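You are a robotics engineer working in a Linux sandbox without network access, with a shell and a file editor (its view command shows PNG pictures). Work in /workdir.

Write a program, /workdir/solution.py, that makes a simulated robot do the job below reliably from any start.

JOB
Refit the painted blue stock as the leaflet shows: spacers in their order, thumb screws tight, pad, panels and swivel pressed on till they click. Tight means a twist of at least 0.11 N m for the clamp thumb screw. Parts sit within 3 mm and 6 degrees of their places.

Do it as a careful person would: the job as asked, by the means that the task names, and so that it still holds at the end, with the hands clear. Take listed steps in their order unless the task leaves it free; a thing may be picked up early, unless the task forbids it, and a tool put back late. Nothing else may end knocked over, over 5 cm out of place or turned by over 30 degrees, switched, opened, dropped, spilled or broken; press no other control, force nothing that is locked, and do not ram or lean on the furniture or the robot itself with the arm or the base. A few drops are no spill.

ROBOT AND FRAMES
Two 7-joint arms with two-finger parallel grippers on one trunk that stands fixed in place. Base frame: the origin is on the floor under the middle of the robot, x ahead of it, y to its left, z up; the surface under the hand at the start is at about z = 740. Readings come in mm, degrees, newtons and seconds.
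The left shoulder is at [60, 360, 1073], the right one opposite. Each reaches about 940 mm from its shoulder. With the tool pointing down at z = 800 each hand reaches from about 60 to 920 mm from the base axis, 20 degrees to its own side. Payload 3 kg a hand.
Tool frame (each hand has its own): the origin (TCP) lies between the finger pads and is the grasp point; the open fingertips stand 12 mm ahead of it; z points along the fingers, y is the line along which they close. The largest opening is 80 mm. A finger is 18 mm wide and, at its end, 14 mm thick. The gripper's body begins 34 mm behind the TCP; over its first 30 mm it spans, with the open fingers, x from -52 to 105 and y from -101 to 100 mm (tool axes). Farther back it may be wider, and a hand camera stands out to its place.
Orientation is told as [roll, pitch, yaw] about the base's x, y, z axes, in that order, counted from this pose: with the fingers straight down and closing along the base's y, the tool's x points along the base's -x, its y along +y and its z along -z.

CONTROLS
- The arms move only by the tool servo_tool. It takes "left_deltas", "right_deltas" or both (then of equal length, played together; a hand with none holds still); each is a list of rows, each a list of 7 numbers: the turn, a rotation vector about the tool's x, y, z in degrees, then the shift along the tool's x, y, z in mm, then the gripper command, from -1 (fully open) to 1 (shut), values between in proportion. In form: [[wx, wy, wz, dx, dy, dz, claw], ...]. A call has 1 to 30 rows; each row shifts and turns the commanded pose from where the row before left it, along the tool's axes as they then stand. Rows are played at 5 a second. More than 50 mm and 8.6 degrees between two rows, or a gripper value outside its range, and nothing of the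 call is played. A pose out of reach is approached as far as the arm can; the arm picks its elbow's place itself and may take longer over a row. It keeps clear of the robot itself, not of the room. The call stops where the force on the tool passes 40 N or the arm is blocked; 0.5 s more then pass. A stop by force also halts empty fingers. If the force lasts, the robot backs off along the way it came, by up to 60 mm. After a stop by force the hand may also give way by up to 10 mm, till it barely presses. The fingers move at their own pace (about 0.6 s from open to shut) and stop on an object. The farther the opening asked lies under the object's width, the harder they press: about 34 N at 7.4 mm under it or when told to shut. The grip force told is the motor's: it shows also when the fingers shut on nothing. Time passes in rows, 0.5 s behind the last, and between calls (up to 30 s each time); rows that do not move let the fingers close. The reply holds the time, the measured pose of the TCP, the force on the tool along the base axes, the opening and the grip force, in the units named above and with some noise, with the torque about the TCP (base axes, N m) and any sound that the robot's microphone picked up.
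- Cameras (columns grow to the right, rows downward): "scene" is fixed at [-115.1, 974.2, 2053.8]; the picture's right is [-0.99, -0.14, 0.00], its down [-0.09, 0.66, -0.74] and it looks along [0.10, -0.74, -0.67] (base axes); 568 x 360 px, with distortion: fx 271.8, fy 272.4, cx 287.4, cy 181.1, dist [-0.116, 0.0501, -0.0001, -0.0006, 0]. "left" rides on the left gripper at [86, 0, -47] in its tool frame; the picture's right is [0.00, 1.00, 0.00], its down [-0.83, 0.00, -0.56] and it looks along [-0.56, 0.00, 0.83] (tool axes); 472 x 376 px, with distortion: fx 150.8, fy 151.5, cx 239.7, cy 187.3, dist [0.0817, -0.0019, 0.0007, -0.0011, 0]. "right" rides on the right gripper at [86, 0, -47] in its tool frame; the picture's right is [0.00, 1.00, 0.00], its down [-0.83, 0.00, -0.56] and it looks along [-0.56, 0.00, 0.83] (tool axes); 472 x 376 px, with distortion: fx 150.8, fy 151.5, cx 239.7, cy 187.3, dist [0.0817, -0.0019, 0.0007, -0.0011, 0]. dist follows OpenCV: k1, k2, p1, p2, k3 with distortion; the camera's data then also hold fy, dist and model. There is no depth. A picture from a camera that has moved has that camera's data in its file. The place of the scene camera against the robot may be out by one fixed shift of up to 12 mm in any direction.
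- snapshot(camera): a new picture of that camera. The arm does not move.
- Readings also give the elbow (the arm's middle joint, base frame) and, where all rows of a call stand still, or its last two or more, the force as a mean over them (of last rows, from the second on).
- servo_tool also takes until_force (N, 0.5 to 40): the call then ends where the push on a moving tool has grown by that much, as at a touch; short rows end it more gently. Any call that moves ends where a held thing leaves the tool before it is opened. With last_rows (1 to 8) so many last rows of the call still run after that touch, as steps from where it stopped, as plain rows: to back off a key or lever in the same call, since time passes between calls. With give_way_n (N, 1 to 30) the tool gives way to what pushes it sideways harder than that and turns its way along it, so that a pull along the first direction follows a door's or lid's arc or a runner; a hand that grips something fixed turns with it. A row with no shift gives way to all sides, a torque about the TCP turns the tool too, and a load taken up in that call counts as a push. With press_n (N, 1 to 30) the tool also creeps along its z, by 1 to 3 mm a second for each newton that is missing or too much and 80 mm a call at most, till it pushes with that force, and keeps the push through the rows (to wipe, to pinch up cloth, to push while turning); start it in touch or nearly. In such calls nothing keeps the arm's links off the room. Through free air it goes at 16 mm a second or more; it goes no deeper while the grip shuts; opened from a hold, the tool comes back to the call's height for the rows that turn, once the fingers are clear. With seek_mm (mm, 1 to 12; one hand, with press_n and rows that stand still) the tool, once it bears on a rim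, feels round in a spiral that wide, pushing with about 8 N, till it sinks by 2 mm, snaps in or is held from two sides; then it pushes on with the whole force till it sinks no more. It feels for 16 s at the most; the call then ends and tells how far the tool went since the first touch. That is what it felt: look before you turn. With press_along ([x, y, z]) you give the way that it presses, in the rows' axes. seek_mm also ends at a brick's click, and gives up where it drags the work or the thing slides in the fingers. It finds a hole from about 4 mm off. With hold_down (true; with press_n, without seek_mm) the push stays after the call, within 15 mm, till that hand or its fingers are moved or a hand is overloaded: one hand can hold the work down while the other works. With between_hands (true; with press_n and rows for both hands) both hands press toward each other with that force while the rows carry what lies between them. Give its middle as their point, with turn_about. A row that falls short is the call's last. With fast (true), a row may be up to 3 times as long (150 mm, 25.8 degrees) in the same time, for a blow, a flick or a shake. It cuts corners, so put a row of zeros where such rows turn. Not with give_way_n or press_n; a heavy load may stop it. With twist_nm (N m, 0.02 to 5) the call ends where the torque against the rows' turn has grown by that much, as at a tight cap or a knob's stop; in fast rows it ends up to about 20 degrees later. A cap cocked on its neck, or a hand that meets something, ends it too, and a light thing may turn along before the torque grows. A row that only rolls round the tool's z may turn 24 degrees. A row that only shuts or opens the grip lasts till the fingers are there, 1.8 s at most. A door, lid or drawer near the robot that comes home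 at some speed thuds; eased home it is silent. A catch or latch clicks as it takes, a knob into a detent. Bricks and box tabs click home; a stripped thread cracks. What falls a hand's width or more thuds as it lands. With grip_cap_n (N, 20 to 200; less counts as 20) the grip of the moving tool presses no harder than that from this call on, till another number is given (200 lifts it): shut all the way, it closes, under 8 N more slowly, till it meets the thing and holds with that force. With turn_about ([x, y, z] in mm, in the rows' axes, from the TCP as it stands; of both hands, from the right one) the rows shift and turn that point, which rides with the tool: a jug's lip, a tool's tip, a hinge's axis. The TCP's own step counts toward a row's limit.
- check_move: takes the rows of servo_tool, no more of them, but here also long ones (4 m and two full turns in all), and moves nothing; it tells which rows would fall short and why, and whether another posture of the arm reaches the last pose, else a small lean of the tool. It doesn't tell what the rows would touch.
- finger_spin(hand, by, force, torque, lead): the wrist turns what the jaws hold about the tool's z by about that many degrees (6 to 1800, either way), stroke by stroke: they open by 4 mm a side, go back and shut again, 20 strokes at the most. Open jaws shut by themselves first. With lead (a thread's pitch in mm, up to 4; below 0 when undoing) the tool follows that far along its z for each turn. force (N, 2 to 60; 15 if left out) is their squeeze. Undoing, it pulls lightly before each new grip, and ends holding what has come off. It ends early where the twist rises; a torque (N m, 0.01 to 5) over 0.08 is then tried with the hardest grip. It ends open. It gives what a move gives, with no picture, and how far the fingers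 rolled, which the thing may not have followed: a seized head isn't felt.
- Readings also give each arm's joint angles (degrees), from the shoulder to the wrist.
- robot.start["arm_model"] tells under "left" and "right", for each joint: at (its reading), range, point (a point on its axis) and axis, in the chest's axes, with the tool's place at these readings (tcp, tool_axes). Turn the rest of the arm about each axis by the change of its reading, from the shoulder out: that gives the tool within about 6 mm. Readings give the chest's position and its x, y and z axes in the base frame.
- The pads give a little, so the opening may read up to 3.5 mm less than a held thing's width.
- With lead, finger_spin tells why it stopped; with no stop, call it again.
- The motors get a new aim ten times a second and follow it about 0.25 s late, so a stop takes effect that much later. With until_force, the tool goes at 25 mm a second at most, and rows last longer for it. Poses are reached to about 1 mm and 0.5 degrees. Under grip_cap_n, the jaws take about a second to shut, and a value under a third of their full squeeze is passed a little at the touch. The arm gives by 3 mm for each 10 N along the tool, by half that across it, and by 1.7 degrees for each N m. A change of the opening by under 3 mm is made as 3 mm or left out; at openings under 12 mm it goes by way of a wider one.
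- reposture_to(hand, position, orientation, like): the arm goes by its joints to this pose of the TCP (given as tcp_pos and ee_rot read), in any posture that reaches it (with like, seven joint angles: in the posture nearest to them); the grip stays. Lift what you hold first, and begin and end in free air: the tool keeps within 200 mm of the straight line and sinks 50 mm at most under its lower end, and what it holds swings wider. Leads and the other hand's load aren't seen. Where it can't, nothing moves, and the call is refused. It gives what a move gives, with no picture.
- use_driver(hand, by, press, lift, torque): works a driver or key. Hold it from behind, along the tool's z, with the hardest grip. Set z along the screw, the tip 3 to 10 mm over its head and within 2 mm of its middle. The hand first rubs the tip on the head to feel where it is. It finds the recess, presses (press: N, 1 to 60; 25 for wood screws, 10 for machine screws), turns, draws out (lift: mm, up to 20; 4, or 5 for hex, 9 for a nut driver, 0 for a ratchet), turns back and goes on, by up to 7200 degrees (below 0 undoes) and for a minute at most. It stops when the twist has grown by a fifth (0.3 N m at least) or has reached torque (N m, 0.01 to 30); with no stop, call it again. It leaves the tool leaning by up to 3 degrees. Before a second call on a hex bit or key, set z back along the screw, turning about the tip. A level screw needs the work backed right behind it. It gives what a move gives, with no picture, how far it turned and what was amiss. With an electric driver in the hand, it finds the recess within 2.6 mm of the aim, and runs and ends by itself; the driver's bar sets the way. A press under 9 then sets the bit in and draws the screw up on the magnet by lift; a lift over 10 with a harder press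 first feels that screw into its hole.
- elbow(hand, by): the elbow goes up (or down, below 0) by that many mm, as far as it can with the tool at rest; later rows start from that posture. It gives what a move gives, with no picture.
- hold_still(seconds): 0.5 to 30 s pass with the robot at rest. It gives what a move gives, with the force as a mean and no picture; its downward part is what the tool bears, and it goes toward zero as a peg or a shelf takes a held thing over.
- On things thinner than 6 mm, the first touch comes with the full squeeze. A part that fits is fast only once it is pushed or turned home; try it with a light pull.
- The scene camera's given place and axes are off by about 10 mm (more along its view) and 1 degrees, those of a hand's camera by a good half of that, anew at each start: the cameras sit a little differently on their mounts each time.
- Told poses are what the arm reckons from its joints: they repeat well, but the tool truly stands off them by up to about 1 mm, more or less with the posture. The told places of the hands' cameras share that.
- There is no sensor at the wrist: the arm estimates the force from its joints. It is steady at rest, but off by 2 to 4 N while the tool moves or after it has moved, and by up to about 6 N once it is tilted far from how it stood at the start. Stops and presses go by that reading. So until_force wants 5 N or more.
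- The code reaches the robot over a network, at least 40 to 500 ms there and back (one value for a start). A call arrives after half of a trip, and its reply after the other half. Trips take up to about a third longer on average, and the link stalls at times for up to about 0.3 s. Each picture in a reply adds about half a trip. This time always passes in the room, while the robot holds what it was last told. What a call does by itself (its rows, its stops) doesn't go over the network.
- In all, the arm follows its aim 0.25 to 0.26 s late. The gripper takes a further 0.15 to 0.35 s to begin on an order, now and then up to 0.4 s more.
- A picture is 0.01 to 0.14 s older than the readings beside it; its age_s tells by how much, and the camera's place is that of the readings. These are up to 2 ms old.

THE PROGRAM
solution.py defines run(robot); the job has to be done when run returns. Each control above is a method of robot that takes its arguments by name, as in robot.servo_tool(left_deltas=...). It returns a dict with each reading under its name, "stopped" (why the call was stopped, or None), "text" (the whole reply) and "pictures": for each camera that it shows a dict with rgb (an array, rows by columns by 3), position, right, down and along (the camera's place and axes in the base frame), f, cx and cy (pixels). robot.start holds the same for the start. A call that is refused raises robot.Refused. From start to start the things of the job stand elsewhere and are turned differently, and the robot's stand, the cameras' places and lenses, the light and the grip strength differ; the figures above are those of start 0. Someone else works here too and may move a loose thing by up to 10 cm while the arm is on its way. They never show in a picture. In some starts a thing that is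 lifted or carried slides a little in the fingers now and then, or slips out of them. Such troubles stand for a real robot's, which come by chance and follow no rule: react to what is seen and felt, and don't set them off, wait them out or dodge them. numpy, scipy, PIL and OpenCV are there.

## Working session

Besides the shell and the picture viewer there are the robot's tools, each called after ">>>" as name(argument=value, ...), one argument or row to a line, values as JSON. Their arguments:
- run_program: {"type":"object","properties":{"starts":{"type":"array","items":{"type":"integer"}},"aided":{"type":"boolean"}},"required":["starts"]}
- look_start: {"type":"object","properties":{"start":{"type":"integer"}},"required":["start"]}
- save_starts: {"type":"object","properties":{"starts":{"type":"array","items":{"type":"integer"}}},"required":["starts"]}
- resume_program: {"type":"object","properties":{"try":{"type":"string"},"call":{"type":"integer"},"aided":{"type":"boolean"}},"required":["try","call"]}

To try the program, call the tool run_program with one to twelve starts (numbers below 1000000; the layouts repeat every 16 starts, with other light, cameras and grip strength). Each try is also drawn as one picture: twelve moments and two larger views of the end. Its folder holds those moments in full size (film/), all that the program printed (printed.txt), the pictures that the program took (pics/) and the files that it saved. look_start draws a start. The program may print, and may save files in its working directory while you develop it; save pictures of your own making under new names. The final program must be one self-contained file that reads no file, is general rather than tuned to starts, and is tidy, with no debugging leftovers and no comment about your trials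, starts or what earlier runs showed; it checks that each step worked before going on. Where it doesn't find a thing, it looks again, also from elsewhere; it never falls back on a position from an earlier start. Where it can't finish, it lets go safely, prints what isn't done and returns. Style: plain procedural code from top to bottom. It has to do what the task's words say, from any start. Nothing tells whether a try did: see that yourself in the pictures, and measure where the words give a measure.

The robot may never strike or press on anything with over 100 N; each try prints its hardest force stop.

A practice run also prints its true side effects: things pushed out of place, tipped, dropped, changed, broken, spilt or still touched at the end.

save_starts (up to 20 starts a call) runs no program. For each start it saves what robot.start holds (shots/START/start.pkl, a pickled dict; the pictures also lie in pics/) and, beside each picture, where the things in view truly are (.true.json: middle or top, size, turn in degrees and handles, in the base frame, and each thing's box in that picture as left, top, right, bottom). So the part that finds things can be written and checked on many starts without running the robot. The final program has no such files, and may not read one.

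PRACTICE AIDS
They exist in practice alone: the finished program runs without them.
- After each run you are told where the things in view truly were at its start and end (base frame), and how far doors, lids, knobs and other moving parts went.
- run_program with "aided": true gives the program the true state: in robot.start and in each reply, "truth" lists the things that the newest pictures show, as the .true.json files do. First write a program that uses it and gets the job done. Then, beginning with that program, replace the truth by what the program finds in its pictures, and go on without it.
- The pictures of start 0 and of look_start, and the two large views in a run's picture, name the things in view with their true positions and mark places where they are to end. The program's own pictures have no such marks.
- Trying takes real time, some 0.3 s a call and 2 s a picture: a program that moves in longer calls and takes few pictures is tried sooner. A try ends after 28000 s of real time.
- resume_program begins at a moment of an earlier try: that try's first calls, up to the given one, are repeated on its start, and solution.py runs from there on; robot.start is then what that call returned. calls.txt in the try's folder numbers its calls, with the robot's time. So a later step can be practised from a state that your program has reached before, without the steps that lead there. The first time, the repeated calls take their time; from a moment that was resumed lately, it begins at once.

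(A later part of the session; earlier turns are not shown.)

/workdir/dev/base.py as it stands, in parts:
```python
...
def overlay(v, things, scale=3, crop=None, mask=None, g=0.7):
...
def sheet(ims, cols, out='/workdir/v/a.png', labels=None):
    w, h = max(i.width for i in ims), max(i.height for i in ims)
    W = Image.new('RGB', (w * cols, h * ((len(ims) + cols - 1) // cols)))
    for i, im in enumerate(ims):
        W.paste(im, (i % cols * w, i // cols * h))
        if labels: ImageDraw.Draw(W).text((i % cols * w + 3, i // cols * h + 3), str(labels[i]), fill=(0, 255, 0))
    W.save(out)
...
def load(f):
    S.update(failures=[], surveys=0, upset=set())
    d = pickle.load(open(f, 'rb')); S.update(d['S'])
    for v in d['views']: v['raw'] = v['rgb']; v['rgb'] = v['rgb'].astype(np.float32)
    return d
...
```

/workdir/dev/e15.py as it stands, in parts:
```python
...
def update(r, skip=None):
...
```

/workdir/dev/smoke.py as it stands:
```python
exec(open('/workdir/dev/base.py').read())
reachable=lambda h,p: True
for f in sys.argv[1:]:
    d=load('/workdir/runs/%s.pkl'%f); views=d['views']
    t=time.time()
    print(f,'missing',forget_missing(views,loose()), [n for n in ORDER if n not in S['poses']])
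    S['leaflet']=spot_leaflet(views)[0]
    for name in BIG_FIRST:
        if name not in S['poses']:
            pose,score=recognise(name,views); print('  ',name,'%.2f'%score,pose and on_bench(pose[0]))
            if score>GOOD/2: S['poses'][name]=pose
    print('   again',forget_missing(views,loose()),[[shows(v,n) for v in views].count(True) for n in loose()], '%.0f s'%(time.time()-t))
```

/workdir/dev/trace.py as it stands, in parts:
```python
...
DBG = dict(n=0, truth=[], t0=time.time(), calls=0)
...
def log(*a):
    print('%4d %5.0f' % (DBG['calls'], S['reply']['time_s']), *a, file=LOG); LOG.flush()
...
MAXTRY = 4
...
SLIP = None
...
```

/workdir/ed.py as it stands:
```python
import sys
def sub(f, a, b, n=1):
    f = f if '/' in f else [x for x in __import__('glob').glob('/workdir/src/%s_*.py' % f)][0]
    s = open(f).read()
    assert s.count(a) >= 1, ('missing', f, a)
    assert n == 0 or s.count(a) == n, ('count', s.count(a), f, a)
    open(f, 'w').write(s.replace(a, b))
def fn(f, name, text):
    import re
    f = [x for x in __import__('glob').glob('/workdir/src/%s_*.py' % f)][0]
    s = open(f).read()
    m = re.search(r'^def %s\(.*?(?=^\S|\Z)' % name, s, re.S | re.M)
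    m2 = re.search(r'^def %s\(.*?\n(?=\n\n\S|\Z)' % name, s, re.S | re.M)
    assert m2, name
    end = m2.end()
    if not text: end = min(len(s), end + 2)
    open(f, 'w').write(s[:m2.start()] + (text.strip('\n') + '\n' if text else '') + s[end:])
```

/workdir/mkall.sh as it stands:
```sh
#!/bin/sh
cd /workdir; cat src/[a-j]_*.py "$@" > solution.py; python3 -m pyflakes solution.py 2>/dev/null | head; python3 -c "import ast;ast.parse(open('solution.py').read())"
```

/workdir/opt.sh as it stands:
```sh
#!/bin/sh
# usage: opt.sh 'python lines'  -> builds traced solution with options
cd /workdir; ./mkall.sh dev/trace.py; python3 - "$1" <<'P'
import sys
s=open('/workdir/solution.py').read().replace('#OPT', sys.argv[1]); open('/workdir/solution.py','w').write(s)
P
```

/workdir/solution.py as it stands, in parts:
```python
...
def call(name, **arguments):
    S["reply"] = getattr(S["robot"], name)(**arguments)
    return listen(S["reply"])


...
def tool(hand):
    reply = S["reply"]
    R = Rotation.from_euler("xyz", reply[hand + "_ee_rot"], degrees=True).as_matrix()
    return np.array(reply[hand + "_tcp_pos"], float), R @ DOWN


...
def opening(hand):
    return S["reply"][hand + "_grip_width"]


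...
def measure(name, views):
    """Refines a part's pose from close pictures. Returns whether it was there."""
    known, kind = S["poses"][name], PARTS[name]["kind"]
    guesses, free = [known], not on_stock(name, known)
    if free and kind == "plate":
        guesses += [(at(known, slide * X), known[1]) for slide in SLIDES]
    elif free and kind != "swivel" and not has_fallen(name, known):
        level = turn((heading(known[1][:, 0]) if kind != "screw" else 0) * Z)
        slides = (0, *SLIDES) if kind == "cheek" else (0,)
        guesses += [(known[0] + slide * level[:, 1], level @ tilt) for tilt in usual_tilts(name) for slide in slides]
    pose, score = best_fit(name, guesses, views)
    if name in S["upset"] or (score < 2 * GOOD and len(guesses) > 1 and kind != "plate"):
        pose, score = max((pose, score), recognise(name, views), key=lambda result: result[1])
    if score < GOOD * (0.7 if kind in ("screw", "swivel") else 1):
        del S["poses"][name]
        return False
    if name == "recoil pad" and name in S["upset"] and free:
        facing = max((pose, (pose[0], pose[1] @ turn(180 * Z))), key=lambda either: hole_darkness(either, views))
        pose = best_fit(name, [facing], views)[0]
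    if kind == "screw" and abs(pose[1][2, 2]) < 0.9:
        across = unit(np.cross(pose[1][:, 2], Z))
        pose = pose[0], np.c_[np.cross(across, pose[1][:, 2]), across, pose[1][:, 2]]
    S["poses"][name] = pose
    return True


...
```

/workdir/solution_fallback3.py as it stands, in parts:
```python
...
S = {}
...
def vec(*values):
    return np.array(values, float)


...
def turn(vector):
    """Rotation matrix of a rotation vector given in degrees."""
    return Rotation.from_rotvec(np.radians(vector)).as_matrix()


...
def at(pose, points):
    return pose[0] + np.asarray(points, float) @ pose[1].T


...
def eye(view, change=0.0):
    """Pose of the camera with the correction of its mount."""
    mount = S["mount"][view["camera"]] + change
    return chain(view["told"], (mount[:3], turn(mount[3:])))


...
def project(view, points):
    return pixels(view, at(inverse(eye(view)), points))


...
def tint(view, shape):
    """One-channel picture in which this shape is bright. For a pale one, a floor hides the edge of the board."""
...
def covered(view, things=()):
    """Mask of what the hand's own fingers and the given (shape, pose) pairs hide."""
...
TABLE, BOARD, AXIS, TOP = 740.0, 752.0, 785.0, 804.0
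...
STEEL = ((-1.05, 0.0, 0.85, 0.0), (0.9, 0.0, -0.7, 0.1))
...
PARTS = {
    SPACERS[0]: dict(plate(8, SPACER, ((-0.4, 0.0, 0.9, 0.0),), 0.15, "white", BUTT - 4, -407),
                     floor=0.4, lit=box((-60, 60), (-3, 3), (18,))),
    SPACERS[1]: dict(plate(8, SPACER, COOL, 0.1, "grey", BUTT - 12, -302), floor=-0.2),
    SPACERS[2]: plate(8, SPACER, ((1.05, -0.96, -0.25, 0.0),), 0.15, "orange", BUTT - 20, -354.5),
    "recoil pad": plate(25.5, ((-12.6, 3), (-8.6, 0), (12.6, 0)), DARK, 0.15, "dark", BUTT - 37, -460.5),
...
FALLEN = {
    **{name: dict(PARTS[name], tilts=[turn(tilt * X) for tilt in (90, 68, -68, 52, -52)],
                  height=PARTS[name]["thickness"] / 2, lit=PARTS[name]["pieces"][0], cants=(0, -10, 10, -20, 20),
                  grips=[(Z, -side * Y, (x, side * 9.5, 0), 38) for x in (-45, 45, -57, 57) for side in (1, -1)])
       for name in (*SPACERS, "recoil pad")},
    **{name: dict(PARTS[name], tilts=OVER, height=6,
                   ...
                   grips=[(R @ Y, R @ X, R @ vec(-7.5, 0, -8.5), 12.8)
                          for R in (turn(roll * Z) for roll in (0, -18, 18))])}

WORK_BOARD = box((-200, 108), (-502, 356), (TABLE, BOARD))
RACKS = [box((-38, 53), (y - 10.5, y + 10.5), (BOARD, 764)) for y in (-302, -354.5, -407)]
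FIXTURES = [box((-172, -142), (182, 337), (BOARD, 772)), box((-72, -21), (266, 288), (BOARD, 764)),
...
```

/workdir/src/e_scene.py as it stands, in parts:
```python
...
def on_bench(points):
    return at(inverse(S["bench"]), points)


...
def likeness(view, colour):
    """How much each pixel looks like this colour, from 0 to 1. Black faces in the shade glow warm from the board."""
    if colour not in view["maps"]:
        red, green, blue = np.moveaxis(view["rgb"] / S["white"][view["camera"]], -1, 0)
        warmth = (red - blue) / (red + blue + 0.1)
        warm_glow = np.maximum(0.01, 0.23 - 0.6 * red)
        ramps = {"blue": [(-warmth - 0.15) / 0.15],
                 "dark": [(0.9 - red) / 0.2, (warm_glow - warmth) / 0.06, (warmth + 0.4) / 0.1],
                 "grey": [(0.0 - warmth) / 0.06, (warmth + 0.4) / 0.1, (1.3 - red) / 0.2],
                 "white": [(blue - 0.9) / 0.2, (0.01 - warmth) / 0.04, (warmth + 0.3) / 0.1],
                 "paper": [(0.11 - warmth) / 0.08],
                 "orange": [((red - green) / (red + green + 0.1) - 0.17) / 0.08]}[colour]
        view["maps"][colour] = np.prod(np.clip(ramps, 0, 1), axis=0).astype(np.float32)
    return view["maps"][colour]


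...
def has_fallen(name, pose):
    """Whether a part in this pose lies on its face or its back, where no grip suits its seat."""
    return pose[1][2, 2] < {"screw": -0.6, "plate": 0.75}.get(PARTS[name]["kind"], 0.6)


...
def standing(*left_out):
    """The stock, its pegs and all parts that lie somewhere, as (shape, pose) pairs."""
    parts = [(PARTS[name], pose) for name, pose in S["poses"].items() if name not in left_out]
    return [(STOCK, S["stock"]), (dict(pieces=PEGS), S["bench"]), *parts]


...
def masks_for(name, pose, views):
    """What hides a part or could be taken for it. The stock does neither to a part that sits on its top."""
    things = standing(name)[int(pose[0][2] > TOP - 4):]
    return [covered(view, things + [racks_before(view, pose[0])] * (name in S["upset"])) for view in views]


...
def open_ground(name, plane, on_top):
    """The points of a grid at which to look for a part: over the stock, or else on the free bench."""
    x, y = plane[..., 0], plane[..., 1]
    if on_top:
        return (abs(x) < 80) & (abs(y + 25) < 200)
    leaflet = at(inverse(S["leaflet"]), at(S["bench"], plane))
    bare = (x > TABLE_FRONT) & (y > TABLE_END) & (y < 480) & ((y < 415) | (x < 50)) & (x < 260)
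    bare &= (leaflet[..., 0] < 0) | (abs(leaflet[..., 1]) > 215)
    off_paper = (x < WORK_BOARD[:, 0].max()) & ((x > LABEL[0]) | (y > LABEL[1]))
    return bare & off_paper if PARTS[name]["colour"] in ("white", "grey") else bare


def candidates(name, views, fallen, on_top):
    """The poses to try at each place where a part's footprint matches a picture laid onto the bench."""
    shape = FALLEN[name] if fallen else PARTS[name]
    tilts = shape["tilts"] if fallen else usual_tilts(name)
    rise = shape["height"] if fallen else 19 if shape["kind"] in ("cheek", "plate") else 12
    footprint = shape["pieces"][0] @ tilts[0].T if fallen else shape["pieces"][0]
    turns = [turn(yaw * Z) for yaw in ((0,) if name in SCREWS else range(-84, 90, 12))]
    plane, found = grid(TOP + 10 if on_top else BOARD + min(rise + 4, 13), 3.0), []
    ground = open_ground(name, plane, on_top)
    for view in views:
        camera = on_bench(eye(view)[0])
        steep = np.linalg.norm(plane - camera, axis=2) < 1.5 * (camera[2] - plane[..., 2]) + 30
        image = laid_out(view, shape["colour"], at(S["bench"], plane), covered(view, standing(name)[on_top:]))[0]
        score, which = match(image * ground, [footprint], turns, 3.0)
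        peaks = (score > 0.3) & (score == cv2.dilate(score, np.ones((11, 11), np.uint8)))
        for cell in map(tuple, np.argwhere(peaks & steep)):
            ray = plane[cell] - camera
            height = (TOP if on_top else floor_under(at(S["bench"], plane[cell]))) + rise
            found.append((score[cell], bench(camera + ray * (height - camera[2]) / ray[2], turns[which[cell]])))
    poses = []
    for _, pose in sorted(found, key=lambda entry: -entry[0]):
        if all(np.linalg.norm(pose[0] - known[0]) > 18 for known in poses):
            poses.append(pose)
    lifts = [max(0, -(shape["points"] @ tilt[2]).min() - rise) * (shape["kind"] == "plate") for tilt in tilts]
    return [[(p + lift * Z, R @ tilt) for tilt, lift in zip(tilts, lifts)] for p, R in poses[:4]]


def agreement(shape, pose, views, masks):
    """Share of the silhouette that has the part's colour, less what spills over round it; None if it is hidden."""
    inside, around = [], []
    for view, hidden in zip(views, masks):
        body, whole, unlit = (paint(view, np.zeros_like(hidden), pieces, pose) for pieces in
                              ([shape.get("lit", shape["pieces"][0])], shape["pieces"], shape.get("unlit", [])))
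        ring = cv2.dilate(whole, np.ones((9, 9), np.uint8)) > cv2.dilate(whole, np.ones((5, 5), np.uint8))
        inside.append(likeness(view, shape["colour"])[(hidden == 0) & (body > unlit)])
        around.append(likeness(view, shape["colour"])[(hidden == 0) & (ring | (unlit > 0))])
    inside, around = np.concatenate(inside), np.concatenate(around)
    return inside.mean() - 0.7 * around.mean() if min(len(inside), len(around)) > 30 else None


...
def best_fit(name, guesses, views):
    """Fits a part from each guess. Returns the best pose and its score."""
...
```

View /workdir/v/a.png

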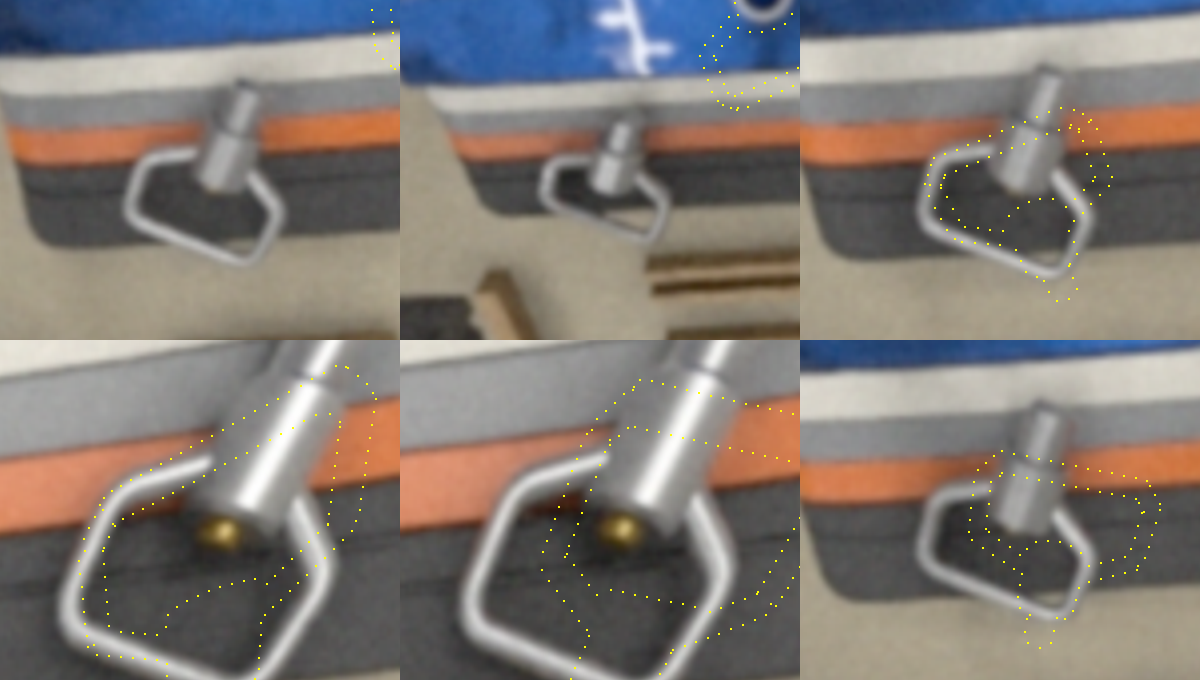

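```bash
cd /workdir && sed -n 14,47p dev/trace.py | cut -c1-260; sed -n 84,140p dev/trace.py | cut -c1-220; sed -n 1,57p src/i_seat.py; sed -n 134,168p src/i_seat.py; sed -n 216,247p src/i_seat.py; sed -n 36,52p src/d_shapes.py; head -8 src/d_shapes.py
```

```text
    P = PARTS[name]['points']; c = at(pose, (P.min(0) + P.max(0)) / 2); t = true_of(KEY[name], c)
    s = 'at %s yaw %.1f tilt %.1f' % (on_bench(pose[0]), heading(pose[1][:, 0]), np.degrees(np.arccos(np.clip(pose[1][2, 2], -1, 1))))
    return s + (' | err %s true yaw %s tilt %s' % (c - t['centre'], t['yaw'], t['tilt']) if t else '')
class Counting:
    def __init__(s, r): s.r = r; s.start = r.start; s.Refused = r.Refused
    def __getattr__(s, n):
        def f(**k):
            if n == 'servo_tool' and SLIP and len(k) == 1 and not DBG.get('busy'):
                key = list(k)[0]; hand = key[:-7]; rows = k[key]
                if hand in S['held'] and np.abs(np.array(rows)[:, 3:6]).sum() > 20:
                    name = S['held'][hand][0]; rng = DBG.setdefault('rng', np.random.default_rng(int(abs(s.start['left_tcp_pos'][0]) * 10) + SLIP[0]))
                    left = DBG.setdefault('slip', {}).setdefault(name, [int(rng.integers(1, SLIP[2] if len(SLIP) > 2 else 9)) if rng.random() < SLIP[1] else 10000])
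                    if 0 <= left[0] < len(rows):
                        i = left[0]; left[0] = -1; DBG['busy'] = True
                        loose_ = 1 - (opening(hand) + 5) / 40
                        new = rows[:max(i - 1, 0)] + [r[:6] + [loose_] for r in (rows[max(i - 1, 0):] + [[0.0] * 6] * 4)[:4]]
                        f(**{key: new[-30:]}); r = f(**{key: [[0.0] * 6 + [1.0]] * 4}); DBG['busy'] = False
                        log('  INJECTED SLIP', name, 'near', on_bench(r[hand + '_tcp_pos']))
                        return dict(r, stopped='a held thing left the tool')
                    if left[0] >= 0: left[0] -= len(rows)
            DBG['calls'] += 1; r = getattr(s.r, n)(**k)
            if r.get('truth') is not None and n == 'snapshot':
                t = r['truth']; DBG['truth'] = t['things'] if isinstance(t, dict) else t
            if SPY and n == 'servo_tool' and SPY[0] <= DBG['calls'] <= SPY[1]:
                q = s.r.snapshot(camera=SPY[2]); t = q['truth']; t = t['things'] if isinstance(t, dict) else t
                log('        spy', on_bench(r[SPY[2] + '_tcp_pos']), r[SPY[2] + '_ee_rot'], r[SPY[2] + '_grip_width'], r[SPY[2] + '_ft_force'], [(x['name'][:6], on_bench(x['centre']), x['yaw'], x['tilt']) for x in t if any(k in x['name'] for k in SPY[3:])])
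            if SPY and DBG['calls'] > SPY[1]: raise SystemExit
            if n not in ('snapshot', 'check_move'):
                for l in r['text'].split('\n'):
                    if l.startswith(('heard', 'fingers rolled')): log('     ', l)
                if r['stopped'] and 'changed by' not in r['stopped']: log('      STOP', r['stopped'][:150])
            elif n == 'check_move' and not r['text'].startswith('every'): DBG.get('last') != r['text'][:60] and not DBG.update(last=r['text'][:60]) and log('      unreachable', r['text'][r['text'].find('fall short') + 10:][:110].replace('\n', ' '))
            return r
        return f
wrapf('nudge', None, lambda h, n, s: s and log('  nudge', n, 'from', on_bench(s[0][0]), lean_and_yaw(s[0][1]), 'by', s[1]))
wrapf('feel', lambda r, h, by, *a, **k: log('     feel', h, by, 'went %.1f' % r, 'at', on_bench(tool(h)[0]), 'F', force(h), 'stop' if S['reply']['stopped'] else ''))
wrapf('press', lambda r, h, w, n, **k: log('     press', h, n, 'at', on_bench(tool(h)[0]), 'F', force(h)))
wrapf('creep_both', lambda r, l, rr, *a: log('     creep', l, 'L', on_bench(tool('left')[0]), force('left'), 'R', on_bench(tool('right')[0]), force('right')))
wrapf('pinch', lambda r, p: log('     pinched L', on_bench(tool('left')[0]), force('left'), 'R', on_bench(tool('right')[0]), force('right')))
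wrapf('forget_missing', lambda r, v, n: r and log('   MISSING', [x for x in n if x not in S['poses']]))
def checkpoint(name):
    DBG['tries'] = DBG.get('tries', []) + [name]
    if DBG['tries'].count(name) > MAXTRY: raise SystemExit
    log('PART', name, 'real %.0f' % (time.time() - DBG['t0']))
    pickle.dump(state(), open('state%04d.pkl' % DBG['calls'], 'wb'))
wrapf('refit', lambda r, n: log('  home' if r else '  NOT HOME', n), checkpoint)
wrapf('withdraw', None, lambda: log('TROUBLE', traceback.format_exc().strip().split('\n')[-1], [f.name for f in traceback.extract_tb(__import__('sys').exc_info()[2])][1:]))
def move_after(r, hand, p, *a, **k):
    miss = tool(hand)[0] - np.asarray(p, float)
    if not r and np.linalg.norm(miss) > 2.5 and k.get('step', 45) != 0.5: log('      SHORT', hand, miss, 'at', tool(hand)[0], S['reply'][hand + '_ee_rot'], 'J', S['reply'][hand + '_joint angles'], 'F', force(hand))
wrapf('move', move_after)
wrapf('grip', lambda r, h, j: j == 0 and log('    shut on', r, 'miss', tool(h)[0] - S['aim'][h][0], 'F', force(h), 'J', S['reply'][h + '_joint angles']))
wrapf('survey', None, lambda: log('  survey'))
_run = run
RESUME = None
SPY = EXP = None
MAXTRY = 4
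UPSET = set()
SLIP = None
wrapf('recover', None, lambda n: log('  recover', n))
wrapf('pass_on', lambda r, *a: log('  passed', S['reply']['left_joint angles'], S['reply']['right_joint angles']), lambda h, g, p: log('  pass_on', h, 'taker at', g['pose'][0], 'z', g['pose'][1][:, 2], 'to', on_bench(p[0
def spy(hand, *keys):
    q = S['robot'].snapshot(camera=hand); r = S['reply']
    log('        spy', [(x['name'][:6], on_bench(x['centre']).tolist().__repr__() and np.round(on_bench(x['centre']), 1).tolist(), x['yaw'], x['tilt']) for x in DBG['truth'] if any(k in x['name'] for k in keys)])
#OPT
def run(robot):
    global prepare, ORDER, RESUME
    if isinstance(RESUME, list):
        RESUME = ['/workdir/runs/%s.pkl' % r for r in RESUME]
        RESUME = min(RESUME, key=lambda f: abs((lambda d: d.get('S', d))(pickle.load(open(f, 'rb')))['reply']['time_s'] - robot.start['time_s']))
    if RESUME:
        st = pickle.load(open(RESUME, 'rb')); DBG['calls'] = int(RESUME[-8:-4]) if 'state' in RESUME else 0
        if 'S' in st:
            st['S']['poses'][st['name']] = st['result'][0]; st = st['S']
        if EXP:
            S.update(st, robot=Counting(robot)); return EXP()
        def prepare():
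            S.update(st); S.setdefault('failures', []); S.setdefault('stale', False); S.setdefault('stuck', set()); S.setdefault('upset', set()); S.setdefault('latched', False); S['upset'] |= UPSET; return True
        ORDER = [n for n in ORDER if n not in st['done']]
        if 'left_tcp_pos' not in robot.start: robot.start.update(st['reply'])
    _run(Counting(robot))
    log('END real %.0f' % (time.time() - DBG['t0']))
    S['robot'].snapshot(camera='left'); st = true_of('butt stock', S['stock'][0])
    if st:
        for n in ORDER:
            P = PARTS[n]['points']; R = turn((st['yaw'] + 90) * Z); want = np.array(st['centre']) + R @ (vec(*PARTS[n]['seat']) + (P.min(0) + P.max(0)) / 2)
            t = true_of(KEY[n], want)
            if t: log('FINAL', n, t['centre'] - want, 'yaw', t['yaw'] - st['yaw'], 'tilt', t['tilt'])


# ---------------------------------------------------------------- seating parts

RISE = 13.6
FINGER_EDGE = vec(-9, 0, 12.5)
SPOTS = box(np.arange(-6, 6.1, 0.25), np.arange(-6, 6.1, 0.25), (0,))[:, :2]
LATTICE = sorted((1.5 * vec(a + b / 2, b * 0.866) for a in range(-2, 3) for b in range(-2, 3)), key=np.linalg.norm)[:13]


def on_the_stock(x, y, z):
    return chain(S["stock"], (vec(x, y, z), np.eye(3)))


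def likeliest_spot(tried):
    """Where the holes most likely are, from the offsets and depths tried: on a bevelled rim a part sinks a little."""
    odds = np.exp(-(SPOTS ** 2).sum(1) / 8)
    for a, b, depth in tried:
        apart = np.linalg.norm(SPOTS - (a, b), axis=1)
        sunk = max(0, depth - np.percentile([entry[2] for entry in tried[-10:]], 25))
        on_rim, on_flat = (np.exp(-3 * (sunk - expected) ** 2) for expected in (np.maximum(1.9 - 1.2 * apart, 0), 0))
        odds *= np.clip((apart - 0.3) / 0.7, 0.05, 1) * (on_rim + 0.4 * on_flat + 0.02)
    return SPOTS[odds.argmax()]


def hop(hand, mouth, way, depth, limit):
    """Tries the held part at offsets round the tool pose at its holes' mouths, until it slips in."""
    first = S["stock"][1] @ (Y if abs(way @ S["stock"][1][:, 0]) > 0.7 else X)
    axes, tried = np.array([first, np.cross(way, first), way]), []
    for _ in range(40):
        start = mouth[0] + vec(*likeliest_spot(tried), -3.5) @ axes
        if settle(hand, start, mouth[1], guard=9, step=5) or np.linalg.norm(tool(hand)[0] - start) > 2.5:
            check_grip(hand)
            break
        feel(hand, (3.5 + depth) * way, limit)
        check_grip(hand)
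        tried.append(axes @ (tool(hand)[0] - mouth[0]))
        if tried[-1][2] > 3.2:
            return
        move(hand, start, step=3)
    S["failures"].append(mouth)
    raise Trouble("the %s did not find its holes" % S["held"][hand][0])


def level(hand, pose):
    """Stands the held part on the board under this pose, which sets it level and shows its height in the fingers."""
    stand = pose[0] - RISE * Z, pose[1]
    touch_down(hand, stand)
    press(hand, -Z, 12)
    now = chain(tool(hand), S["held"][hand][1])
    levelled = turn(heading(now[1][:, 0]) * Z)
    p = tool(hand)[0] + levelled @ now[1].T @ (now[0] - tool(hand)[0])
    S["held"][hand][1] = chain(inverse(tool(hand)), (vec(p[0], p[1], stand[0][2]), levelled))
    S["held"][hand][3] = stand
    move(hand, tool(hand)[0], step=2)




def drop_in(hand, name):
    """Puts the held screw, panel or swivel into its holes in the top of the stock."""
    maps, depth = margin_maps(name), 14.0 if PARTS[name]["kind"] == "screw" else 8.0
    for _ in range(2):
        grip_pose, points = inverse(S["held"][hand][1]), hand_points(opening(hand), opening(hand) + 12)
        ways = deliveries(maps, hand, name, grip_pose, points)
        way = next((pose for spare in (15, 0) for _, pose in ways if reachable(hand, [pose], spare)), None)
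        if not way:
            raise Trouble("the %s sits too askew in the fingers" % name)
        goal = chain(way, S["held"][hand][1])
        travel(hand, *way)
        shift(hand, 0.0, rest=1)
        look_in_hand(hand)
        if np.linalg.norm(angle_of(holding_pose(hand, goal)[1] @ way[1].T)) < 4:
            break
    p, R = holding_pose(hand, goal)
    hop(hand, (p + depth * Z, R), -Z, 10, 7.0)
    if name == "swivel" and opening(hand) < 20:
        click_home(hand, -Z, (12, 18, 24, 30))
        move(hand, 0.8 * tool(hand)[0] + 0.2 * S["command"][hand][0], step=2)
    let_go(hand)


def click_home(hand, way, forces):
    """Presses ever harder until the part clicks; the last push goes on to where the arm stops by itself."""
    for newtons in forces:
        if not S["latched"]:
            press(hand, way, newtons)
    if not S["latched"]:
        move(hand, S["command"][hand][0] + 4 * way, step=0.5, rest=3)


def easy_turn(hand, p):


def square_up(hand, name):
    """Shuts the fingers on the flat of the swivel's loop, which turns it square to the stock unless it is latched."""
    lower(hand, at(seat(name), 29 * Z), S["stock"][1] @ upright(-90 * SIDE[hand]), 30)
    grip(hand, 0)
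    grip(hand, 30)


def press_on_top(hand, name):
    if name == "swivel":
        square_up(hand, name)
    top = at(seat(name), vec(0, 0, PARTS[name]["points"][:, 2].max() + 12.5))
    lower(hand, top + 11 * Z, easy_turn(hand, top), 0)
    feel(hand, -16 * Z, 6)
    click_home(hand, -Z, (14, 22, 26, 30))
    move(hand, top + 20 * Z, step=5)


def tighten(hand, name):
    """Spins a thumb screw down. Returns whether it came tight."""
    p = seat(name)[0] + 8.5 * Z
    R = easy_turn(hand, p)
    lower(hand, p, R, 42)
    for _ in range(7):
        stopped = call("finger_spin", hand=hand, by=720, lead=1.0, force=15, torque=0.2)["stopped"]
        take_pose_as_aim(hand)
        if stopped:
            break
        settle(hand, p, R)
    shift(hand, 30 * Z, step=10)
    return "torque" in (stopped or "")
    return np.array([(x, y, z) for x, y in corners for z in (low, high)], float)


def shape_of(pieces, tint, contrast=0.15, unseen=(), **more):
    points = np.vstack([*pieces, *unseen])
    return dict(pieces=pieces, tint=tint, contrast=contrast, points=points,
                hull=skin(*zip(points.min(0), points.max(0)), 9), **more)


TABLE, BOARD, AXIS, TOP = 740.0, 752.0, 785.0, 804.0
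COOL = ((-1.05, 0.0, 0.85, 0.0),)
DARK = ((-1.05, 0.0, 0.42, 0.21), (0.9, 0.0, -0.7, 0.03))
STEEL = ((-1.05, 0.0, 0.85, 0.0), (0.9, 0.0, -0.7, 0.1))
ON_EDGE = turn(90 * X)

OUTLINE = np.array([
    (68.4, -166.7), (-64.9, -166.9), (-64.8, -142.2), (-45.1, -138.8), (-45.1, -10.5), (-61.6, -6.9), (-60.3, 30.3),


# ---------------------------------------------------------------- shapes
# A part's axes are those of the stock once the part is seated. Its "tint" is the least of some mixes of
# red, green, blue and a constant, the colours taken against the board's beige; in it the part is bright.
# A grip is a closing axis, a place for the TCP, the width there and a cost.

def box(x, y, z):
```

```bash
cd /workdir && cat > dev/u5.py <<'EOF'
exec(open('dev/base.py').read())
out = []
for f in sorted(glob.glob('runs/0[5-9]*_start*/fit*.pkl') + glob.glob('runs/0[5-9]*_start*/fall*.pkl') + glob.glob('runs/0[5-9]*_start*/drop*.pkl')):
    try: d = pickle.load(open(f, 'rb'))
    except Exception: continue
    if d.get('name') != 'swivel': continue
    t = [x for x in d['truth'] or [] if 'swivel' in x['name']]
    if t and t[0]['tilt'] > 40:
        S.update(d['S']); out.append(f); print(f[5:], on_bench(t[0]['centre']).round(), t[0]['tilt'], len(d['views']), '%.2f' % d['result'][1] if 'result' in d else '')
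pickle.dump(out, open('dev/swfallen.pkl', 'wb'))
EOF
python3 dev/u5.py; ls runs/*/*.pkl | sed 's/.*\///; s/[0-9_]*.pkl//' | sort | uniq -c | sort -rn | awk '{printf "%s:%s ", $2, $1}'
```

```text
064_start47/fallen_swivel.pkl [-107.   70.  763.] 72 3 
067_start47/fit019.pkl [-107.   70.  763.] 72 3 0.03
067_start47/fit032.pkl [-107.   70.  763.] 72 3 0.03
067_start47/fit046.pkl [-107.   70.  763.] 72 3 0.03
067_start47/fit052.pkl [-107.   70.  763.] 72 3 0.03
067_start47/fit060.pkl [-115.   73.  759.] 90 3 0.02
067_start47/fit067.pkl [-115.   73.  759.] 90 3 0.02
067_start47/fit077.pkl [-115.   73.  759.] 90 3 0.02
067_start47/fit083.pkl [-115.   73.  759.] 90 3 0.05
067_start47/fit093.pkl [-115.   73.  759.] 90 3 0.02
067_start47/fit099.pkl [-115.   73.  759.] 90 3 0.05
068_start47/fit008.pkl [-111.   74.  759.] 90 3 0.05
069_start50/fit288.pkl [-137.   98.  759.] 90 3 0.02
069_start50/fit291.pkl [-137.   98.  759.] 90 3 0.05
069_start50/fit295.pkl [-149.  102.  759.] 90 3 0.04
069_start50/fit299.pkl [-145.  100.  759.] 90 3 0.04
069_start50/fit303.pkl [-99.  70. 759.] 90 3 0.03
069_start50/fit306.pkl [-99.  70. 759.] 90 3 0.02
069_start50/fit310.pkl [-145.   96.  759.] 90 3 0.01
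093_start240/fit140.pkl [ -16. -192.  811.] 88 2 0.14
093_start240/fit142.pkl [ -16. -192.  811.] 88 2 0.11
093_start240/fit144.pkl [ -16. -192.  811.] 88 2 0.17
093_start240/fit154.pkl [ -21. -189.  811.] 90 2 0.00
093_start240/fit163.pkl [ -21. -189.  811.] 90 3 0.05
093_start240/fit180.pkl [ -21. -189.  811.] 90 3 0.07
fit:3604 state:1603 hand:949 survey:443 cal_left:112 cal_right:111 pad:104 screw:96 rack:62 swivel:48 rubber:48 over_left:48 cheek:48 carbon:47 over_right:32 c:24 s:18 leaflet:16 start:14 p:13 leaf:12 top:6 own:6 near:4 sw:3 spr:3 sp:3 scene:3 comb:3 sp2b:2 sp1b:2 sp0b:2 pad4l:2 topall:1 spd:1 spc:1 spb:1 spa:1 sp2c:1 sp1c:1 sp0c:1 scr1c:1 scr1b:1 scr1a:1 scr0c:1 scr0b:1 scr0a:1 rubc:1 rubb:1 ruba:1 pad5l:1 pad3r:1 pad2r:1 fallen_white:1 fallen_swivel:1 fallen_carbon:1 cheekb:1 cheeka:1 carc:1 carb:1 cara:1 buttb:1 butta:1 
```

```bash
cd /workdir && cat > dev/u6.py <<'EOF'
exec(open('dev/base.py').read())
ims = []
for n in (140, 142, 163):
    d = load('runs/093_start240/fit%03d.pkl' % n)
    for v in d['views'][:2]:
        c = project(v, [vec(657, -98, 811)])[0] * 2
        r, g, b = np.moveaxis(v['rgb'] / S['white'][v['camera']], -1, 0); w = (r - b) / (r + b + 0.1)
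        col = v['rgb'] / S['white'][v['camera']]
        T = np.array((*STEEL, (0.5, 0, 0, -0.36))); t = (col @ T[:, :3].T + T[:, 3]).min(2)
        for a in (v['raw'], np.dstack([np.clip(r / 2, 0, 1) * 255] * 3), np.dstack([np.clip(tint(v, PARTS['swivel']) * 600 + 200, 0, 255)] * 3), np.dstack([np.clip(t * 600 + 200, 0, 255)] * 3), np.dstack([likeness(v, 'grey') * 255] * 3),
                  np.dstack([np.prod(np.clip([-w / 0.06, (w + 0.4) / 0.1, (r - 0.55) / 0.15], 0, 1), 0) * 255] * 3)):
            im = Image.fromarray(np.uint8(a)).resize((944, 752), Image.BICUBIC)
            ims.append(im.crop((int(c[0] - 120), int(c[1] - 100), int(c[0] + 120), int(c[1] + 80))))
sheet(ims, 6)
EOF
python3 dev/u6.py
```

```text
(no output)
```

View /workdir/v/a.png

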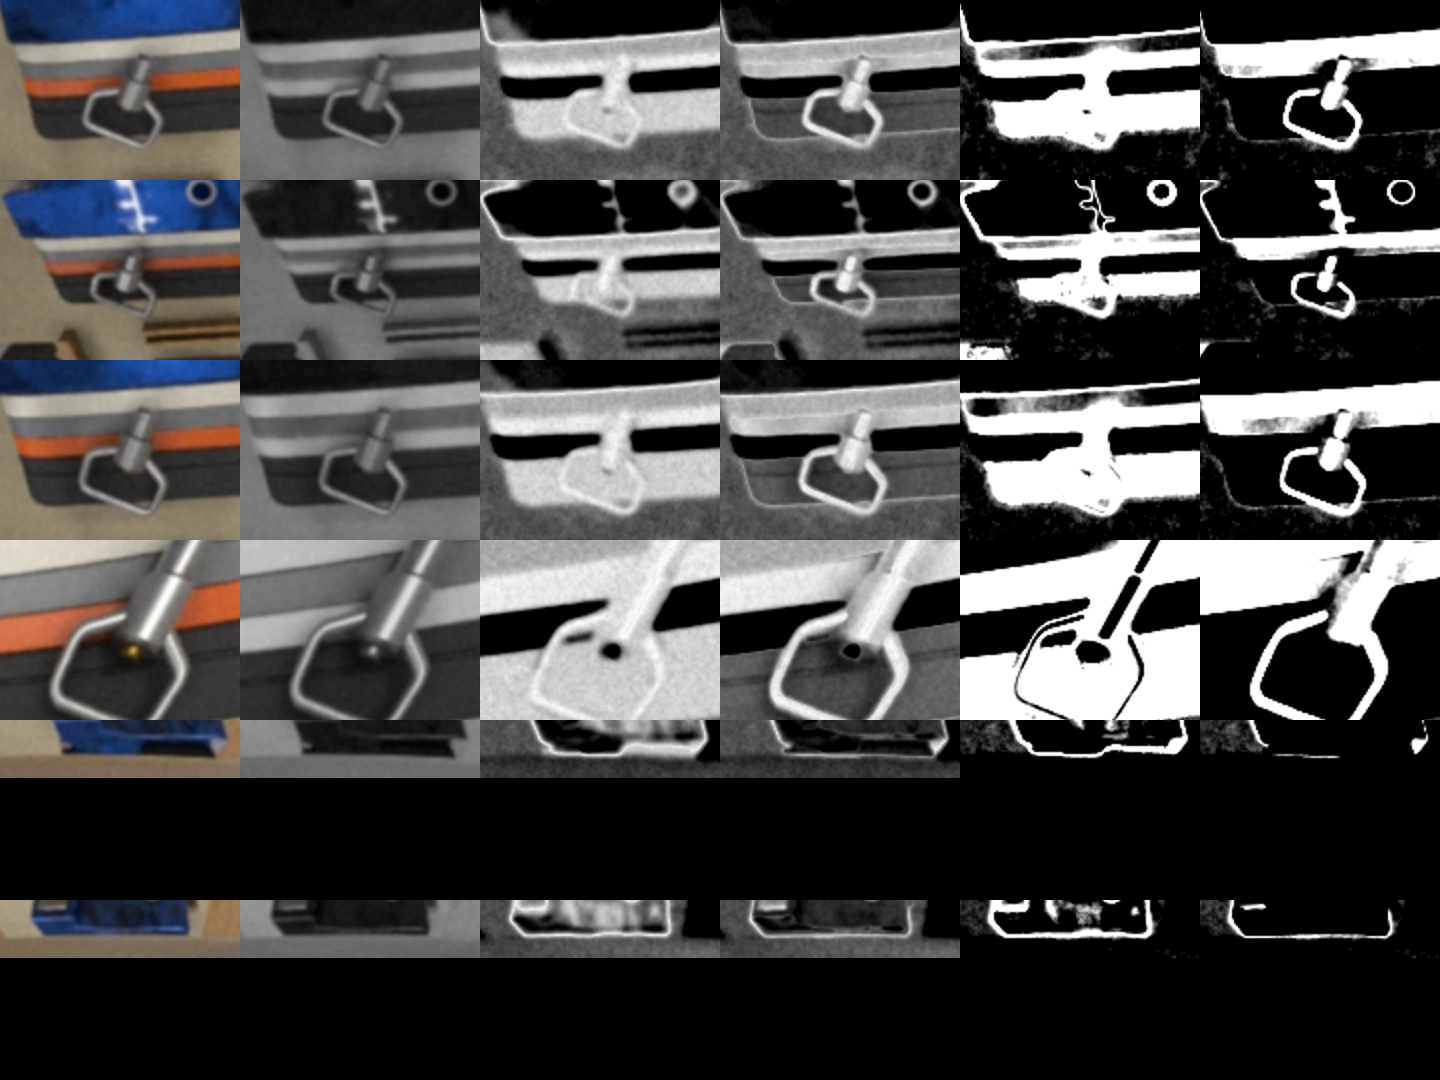

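```bash
cd /workdir && python3 - <<'EOF'
exec(open('ed.py').read())
sub('e', '''                 "white": [''', '''                 "steel": [(0.0 - warmth) / 0.06, (warmth + 0.4) / 0.1, (red - 0.45) / 0.15],
                 "white": [''')
EOF
cat > dev/u7.py <<'EOF'
exec(open('dev/base.py').read())
import random, collections
fs = sorted(glob.glob('runs/0[789]*_start*/fit*.pkl')); random.seed(2); random.shuffle(fs)
fs = pickle.load(open('dev/swfallen.pkl', 'rb'))[1:] + fs
V = [(STEEL, 'grey'), (STEEL, 'steel'), ((*STEEL, (0.5, 0, 0, -0.36)), 'steel'), ((*STEEL, (0.7, 0, 0, -0.45)), 'steel')]
R = collections.defaultdict(list)
for f in fs:
    d = pickle.load(open(f, 'rb'))
    if d['name'] != 'swivel': continue
    t = [x for x in d['truth'] or [] if 'swivel' in x['name']]
    if not t: continue
    d = load(f); t = t[0]; c = np.array(t['centre']); S.setdefault('done', set())
    kind = 'fallen' if t['tilt'] > 40 else 'seated' if c[2] > 800 else 'home'
    if len(R[kind]) > 25 or (kind == 'fallen' and c[2] > 800): continue
    if kind == 'fallen': g = [(c, R_) for R_ in FALLEN['swivel']['tilts']]; g = [(p - 4.7 * R_[:, 2], R_) for p, R_ in g]
    else:
        g = d['guesses'][:1]
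        if np.linalg.norm(g[0][0] - c) > 12: continue
    row_ = []
    for T, col in V:
        for sh in (PARTS['swivel'], FALLEN['swivel']): sh.update(tint=T, colour=col)
        pose, sc = best_fit('swivel', g, d['views']); P = PARTS['swivel']['points']
        row_ += [sc, np.linalg.norm(at(pose, (P.min(0) + P.max(0)) / 2) - c)]
    R[kind].append(row_)
for k in R:
    a = np.array(R[k]); print(k, len(a))
    for q in (0, 10, 50): print('   score p%d' % q, np.percentile(a[:, ::2], q, axis=0), '  err p%d' % (100 - q), np.percentile(a[:, 1::2], 100 - q, axis=0))
EOF
time python3 dev/u7.py
```

```text
fallen 18
   score p0 [0.29 0.18 0.17 0.19]   err p100 [1.72 1.72 2.38 2.17]
   score p10 [0.3  0.23 0.22 0.24]   err p90 [1.54 1.55 1.9  1.97]
   score p50 [0.41 0.35 0.35 0.37]   err p50 [0.75 0.75 1.18 1.  ]
seated 26
   score p0 [0.4  0.4  0.34 0.38]   err p100 [4.06 4.06 4.06 3.84]
   score p10 [0.46 0.41 0.37 0.42]   err p90 [2.41 2.41 2.94 2.84]
   score p50 [0.52 0.49 0.46 0.49]   err p50 [1.59 1.59 1.76 1.69]
home 26
   score p0 [0.33 0.35 0.28 0.32]   err p100 [2.42 2.42 2.33 2.38]
   score p10 [0.38 0.41 0.36 0.39]   err p90 [2.12 2.12 2.17 2.08]
   score p50 [0.45 0.45 0.42 0.43]   err p50 [1.69 1.69 1.57 1.69]
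real	1m31.441s
user	1m25.393s
sys	0m3.559s
```

```bash
cd /workdir && python3 - <<'EOF'
exec(open('ed.py').read())
sub('d', '''                          for R in (turn(roll * Z) for roll in (0, -18, 18))])}
''', '''                          for R in (turn(roll * Z) for roll in (0, -18, 18))])}
SWIVEL_ON_TOP = dict(FALLEN["swivel"], tint=(*STEEL, (0.7, 0.0, 0.0, -0.45)), colour="steel",
                     stands_out=("orange spacer", "recoil pad", "cheek rest", "rubber panel", "carbon panel"))
''')
fn('e', 'looks', '''def appearance(name, fallen, on_top):
    """The shape by which a part is recognised. On top of the stock the swivel is brighter than what it lies on."""
    return PARTS[name] if not fallen else SWIVEL_ON_TOP if on_top and name == "swivel" else FALLEN[name]


def looks(name, pose):
    return appearance(name, has_fallen(name, pose), pose[0][2] > TOP - 4)
''')
sub('e', '''    things = standing(name)[int(pose[0][2] > TOP - 4):]
''', '''    things = standing(name, *looks(name, pose).get("stands_out", ()))[int(pose[0][2] > TOP - 4):]
''')
sub('e', '''    shape = FALLEN[name] if fallen else PARTS[name]
    tilts =''', '''    shape = appearance(name, fallen, on_top)
    tilts =''')
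sub('e', '''    ground = open_ground(name, plane, on_top)
''', '''    ground, things = open_ground(name, plane, on_top), standing(name, *shape.get("stands_out", ()))[on_top:]
''')
sub('e', '''covered(view, standing(name)[on_top:]))[0]''', '''covered(view, things))[0]''')
sub('e', '''return (abs(x) < 80) & (abs(y + 25) < 200)''', '''return (abs(x) < 80) & (abs(y + 30) < 205)''')
EOF
cat > dev/u8.py <<'EOF'
exec(open('dev/base.py').read())
ims = []
for f in sys.argv[1:]:
    d = load('runs/%s.pkl' % f); S['upset'].add('swivel'); t0 = time.time()
    res = []
    for fallen, top in ((1, 1), (0, 1), (1, 0), (0, 0)):
        for g in candidates('swivel', d['views'], fallen, top):
            pose, sc = best_fit('swivel', g, d['views']); res.append((sc, fallen, top, pose))
    res.sort(key=lambda e: -e[0])
    print(f, len(d['views']), [(round(e[0], 2), e[1], e[2], on_bench(e[3][0]).round().tolist()) for e in res[:3]], '%.0fs' % (time.time() - t0))
    pose = res[0][3]
    v = min(d['views'], key=lambda v: np.linalg.norm(eye(v)[0] - pose[0]))
    ims.append(overlay(v, [(looks('swivel', pose), pose)], 4, (320, 300)))
sheet(ims, 4)
EOF
python3 dev/u8.py 093_start240/{fit140,fit142,fit144,fit154,survey153,survey162,survey172,survey179}
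```

```text
093_start240/fit140 2 [(np.float64(0.59), 1, 1, [-13.0, -186.0, 812.0]), (np.float64(0.28), 1, 0, [-4.0, -244.0, 758.0]), (np.float64(0.16), 1, 1, [17.0, -54.0, 813.0])] 5s
093_start240/fit142 2 [(np.float64(0.55), 1, 1, [-12.0, -187.0, 813.0]), (np.float64(0.18), 1, 1, [2.0, -132.0, 809.0]), (np.float64(0.12), 1, 1, [-42.0, -125.0, 813.0])] 5s
093_start240/fit144 2 [(np.float64(0.54), 1, 1, [-12.0, -186.0, 813.0]), (np.float64(0.15), 1, 1, [10.0, -133.0, 807.0]), (np.float64(0.13), 1, 1, [-32.0, -133.0, 805.0])] 5s
093_start240/fit154 2 [(np.float64(0.52), 1, 1, [-18.0, -183.0, 812.0]), (np.float64(0.13), 1, 1, [10.0, -133.0, 811.0]), (np.float64(0.09), 1, 1, [-22.0, -131.0, 812.0])] 3s
093_start240/survey153 7 [(np.float64(0.07), 1, 1, [-33.0, -202.0, 810.0]), (np.float64(0.07), 1, 0, [35.0, 416.0, 746.0]), (np.float64(0.07), 1, 0, [32.0, 465.0, 748.0])] 10s
093_start240/survey162 7 [(np.float64(0.14), 1, 1, [20.0, -74.0, 810.0]), (np.float64(0.11), 1, 0, [26.0, 469.0, 753.0]), (np.float64(0.09), 1, 1, [30.0, -2.0, 815.0])] 9s
093_start240/survey172 7 [(np.float64(0.6), 1, 1, [-17.0, -185.0, 811.0]), (np.float64(0.2), 1, 1, [41.0, 125.0, 810.0]), (np.float64(0.14), 1, 1, [33.0, -154.0, 808.0])] 8s
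093_start240/survey179 7 [(np.float64(0.11), 1, 0, [29.0, 480.0, 749.0]), (np.float64(0.09), 1, 1, [29.0, -153.0, 814.0]), (np.float64(0.07), 1, 1, [-33.0, -201.0, 810.0])] 9s
```

View /workdir/v/a.png

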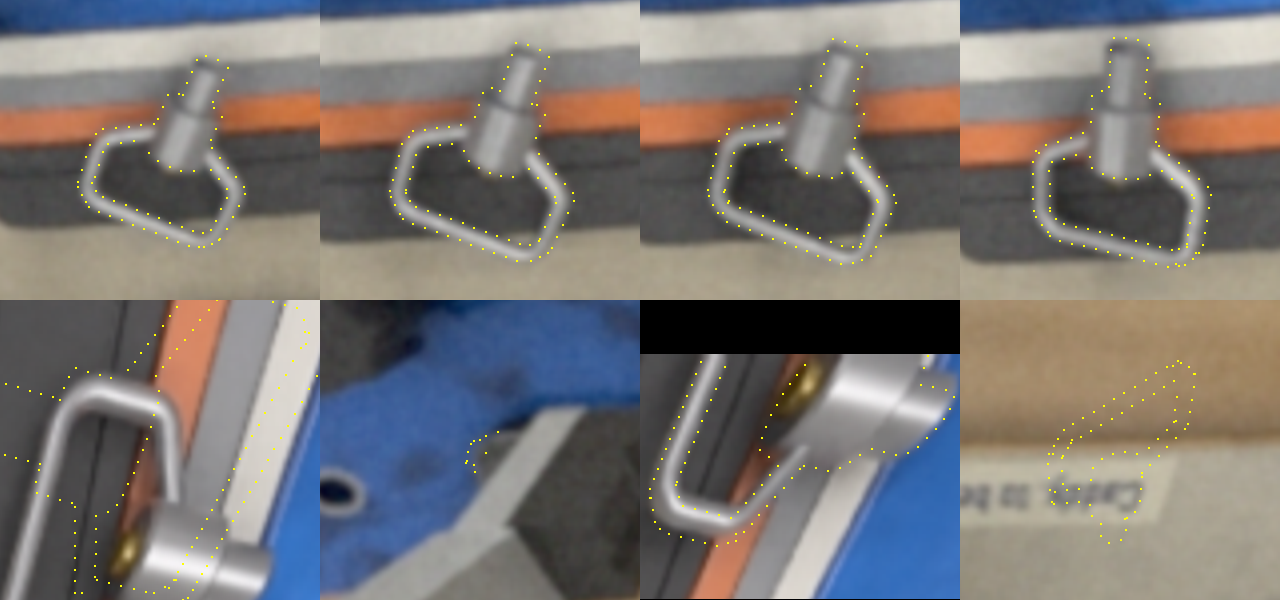

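```bash
cd /workdir && cat > dev/u9.py <<'EOF'
exec(open('dev/base.py').read())
src = open('src/e_scene.py').read(); i = src.index('def candidates'); j = src.index('def agreement')
exec(src[i:j].replace('poses[:4]]', 'poses[:12]]').replace('    poses = []\n', '    poses = []; global FOUND; FOUND = sorted(found, key=lambda e: -e[0])\n'))
for f in sys.argv[1:]:
    d = load('runs/%s.pkl' % f); S['upset'].add('swivel')
    c = candidates('swivel', d['views'], 1, 1)
    print(f, [(on_bench(g[0][0])[:2].round().astype(int).tolist(), round(float(best_fit('swivel', g, d['views'])[1]), 2)) for g in c])
    print('     ', [(round(float(s), 2), on_bench(p[0])[:2].round().astype(int).tolist()) for s, p in FOUND[:8]])
EOF
python3 dev/u9.py 093_start240/{survey153,survey162,survey179}
```

```text
093_start240/survey153 [([-73, -16], 0.06), ([0, -148], 0.06), ([-33, -204], 0.07), ([-12, -206], 0.06)]
      [(0.46, [-73, -16]), (0.44, [0, -148]), (0.32, [-33, -204]), (0.32, [-12, -206])]
093_start240/survey162 [([29, -2], 0.09), ([18, -81], 0.14), ([-74, -161], 0.06), ([60, 115], 0.06), ([-71, 163], 0.03), ([29, -35], 0.05)]
      [(0.6, [29, -2]), (0.57, [18, -81]), (0.41, [-74, -161]), (0.38, [60, 115]), (0.36, [-71, 163]), (0.33, [29, -35])]
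093_start240/survey179 [([-73, -16], 0.07), ([0, -148], 0.06), ([-36, -204], 0.07), ([31, -151], 0.09), ([-12, -206], 0.07)]
      [(0.47, [-73, -16]), (0.42, [0, -148]), (0.34, [-36, -204]), (0.32, [31, -151]), (0.32, [31, -148]), (0.3, [-12, -206])]
```

```bash
cd /workdir && python3 - <<'EOF'
exec(open('ed.py').read())
sub('g', '''GOOD * (0.7 if kind in ("screw", "swivel") else 1)''', '''GOOD * (0.7 if kind == "screw" else 1)''')
t = open('dev/trace.py').read()
t = t.replace("if rng.random() < SLIP[1] else 10000])", "if rng.random() < SLIP[1] and (ONLY is None or name in ONLY) else 10000])")
t = t.replace("SLIP = None\n", """SLIP = ONLY = None
SKIP = False
AT_SEAT = 0.0
_lih = look_in_hand
def look_in_hand(hand):
    name = S['held'][hand][0]
    if AT_SEAT and name in ONLY and name not in DBG.setdefault('seatdrop', set()) and tool(hand)[0][2] > 830 and abs(on_bench(tool(hand)[0])[0]) < 60:
        DBG['seatdrop'].add(name); rng = DBG.setdefault('rng2', np.random.default_rng(int(abs(S['robot'].start['left_tcp_pos'][1]) * 10) + SLIP[0]))
        if rng.random() < AT_SEAT:
            DBG['busy'] = True
            call('servo_tool', **{hand + '_deltas': [[0.0] * 6 + [1 - (opening(hand) + 5) / 40]] * 4}); call('servo_tool', **{hand + '_deltas': [[0.0] * 6 + [1.0]] * 4})
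            DBG['busy'] = False; log('  INJECTED SLIP', name, 'over', on_bench(tool(hand)[0]))
    return _lih(hand)
_refit = refit
def refit(name):
    if SKIP and DBG.get('tries', []).count(name) >= MAXTRY:
        log('GAVE UP', name); S['upset'].discard(name); return True
    return _refit(name)
""")
open('dev/trace.py', 'w').write(t)
EOF
./mkall.sh && python3 dev/smoke.py 057_start35/survey021 2>&1 | tail -1; ./opt.sh "MAXTRY=7;SKIP=True;SLIP=(5,0.45,16);AT_SEAT=0.45;ONLY=ORDER[5:]"; python3 -c "
exec(open('solution.py').read()); print(ONLY, AT_SEAT)"
```

```text
   again False [1, 1, 1, 0, 1, 2, 1, 2, 2, 2] 6 s
('first thumb screw', 'second thumb screw', 'rubber panel', 'carbon panel', 'swivel') 0.45
```

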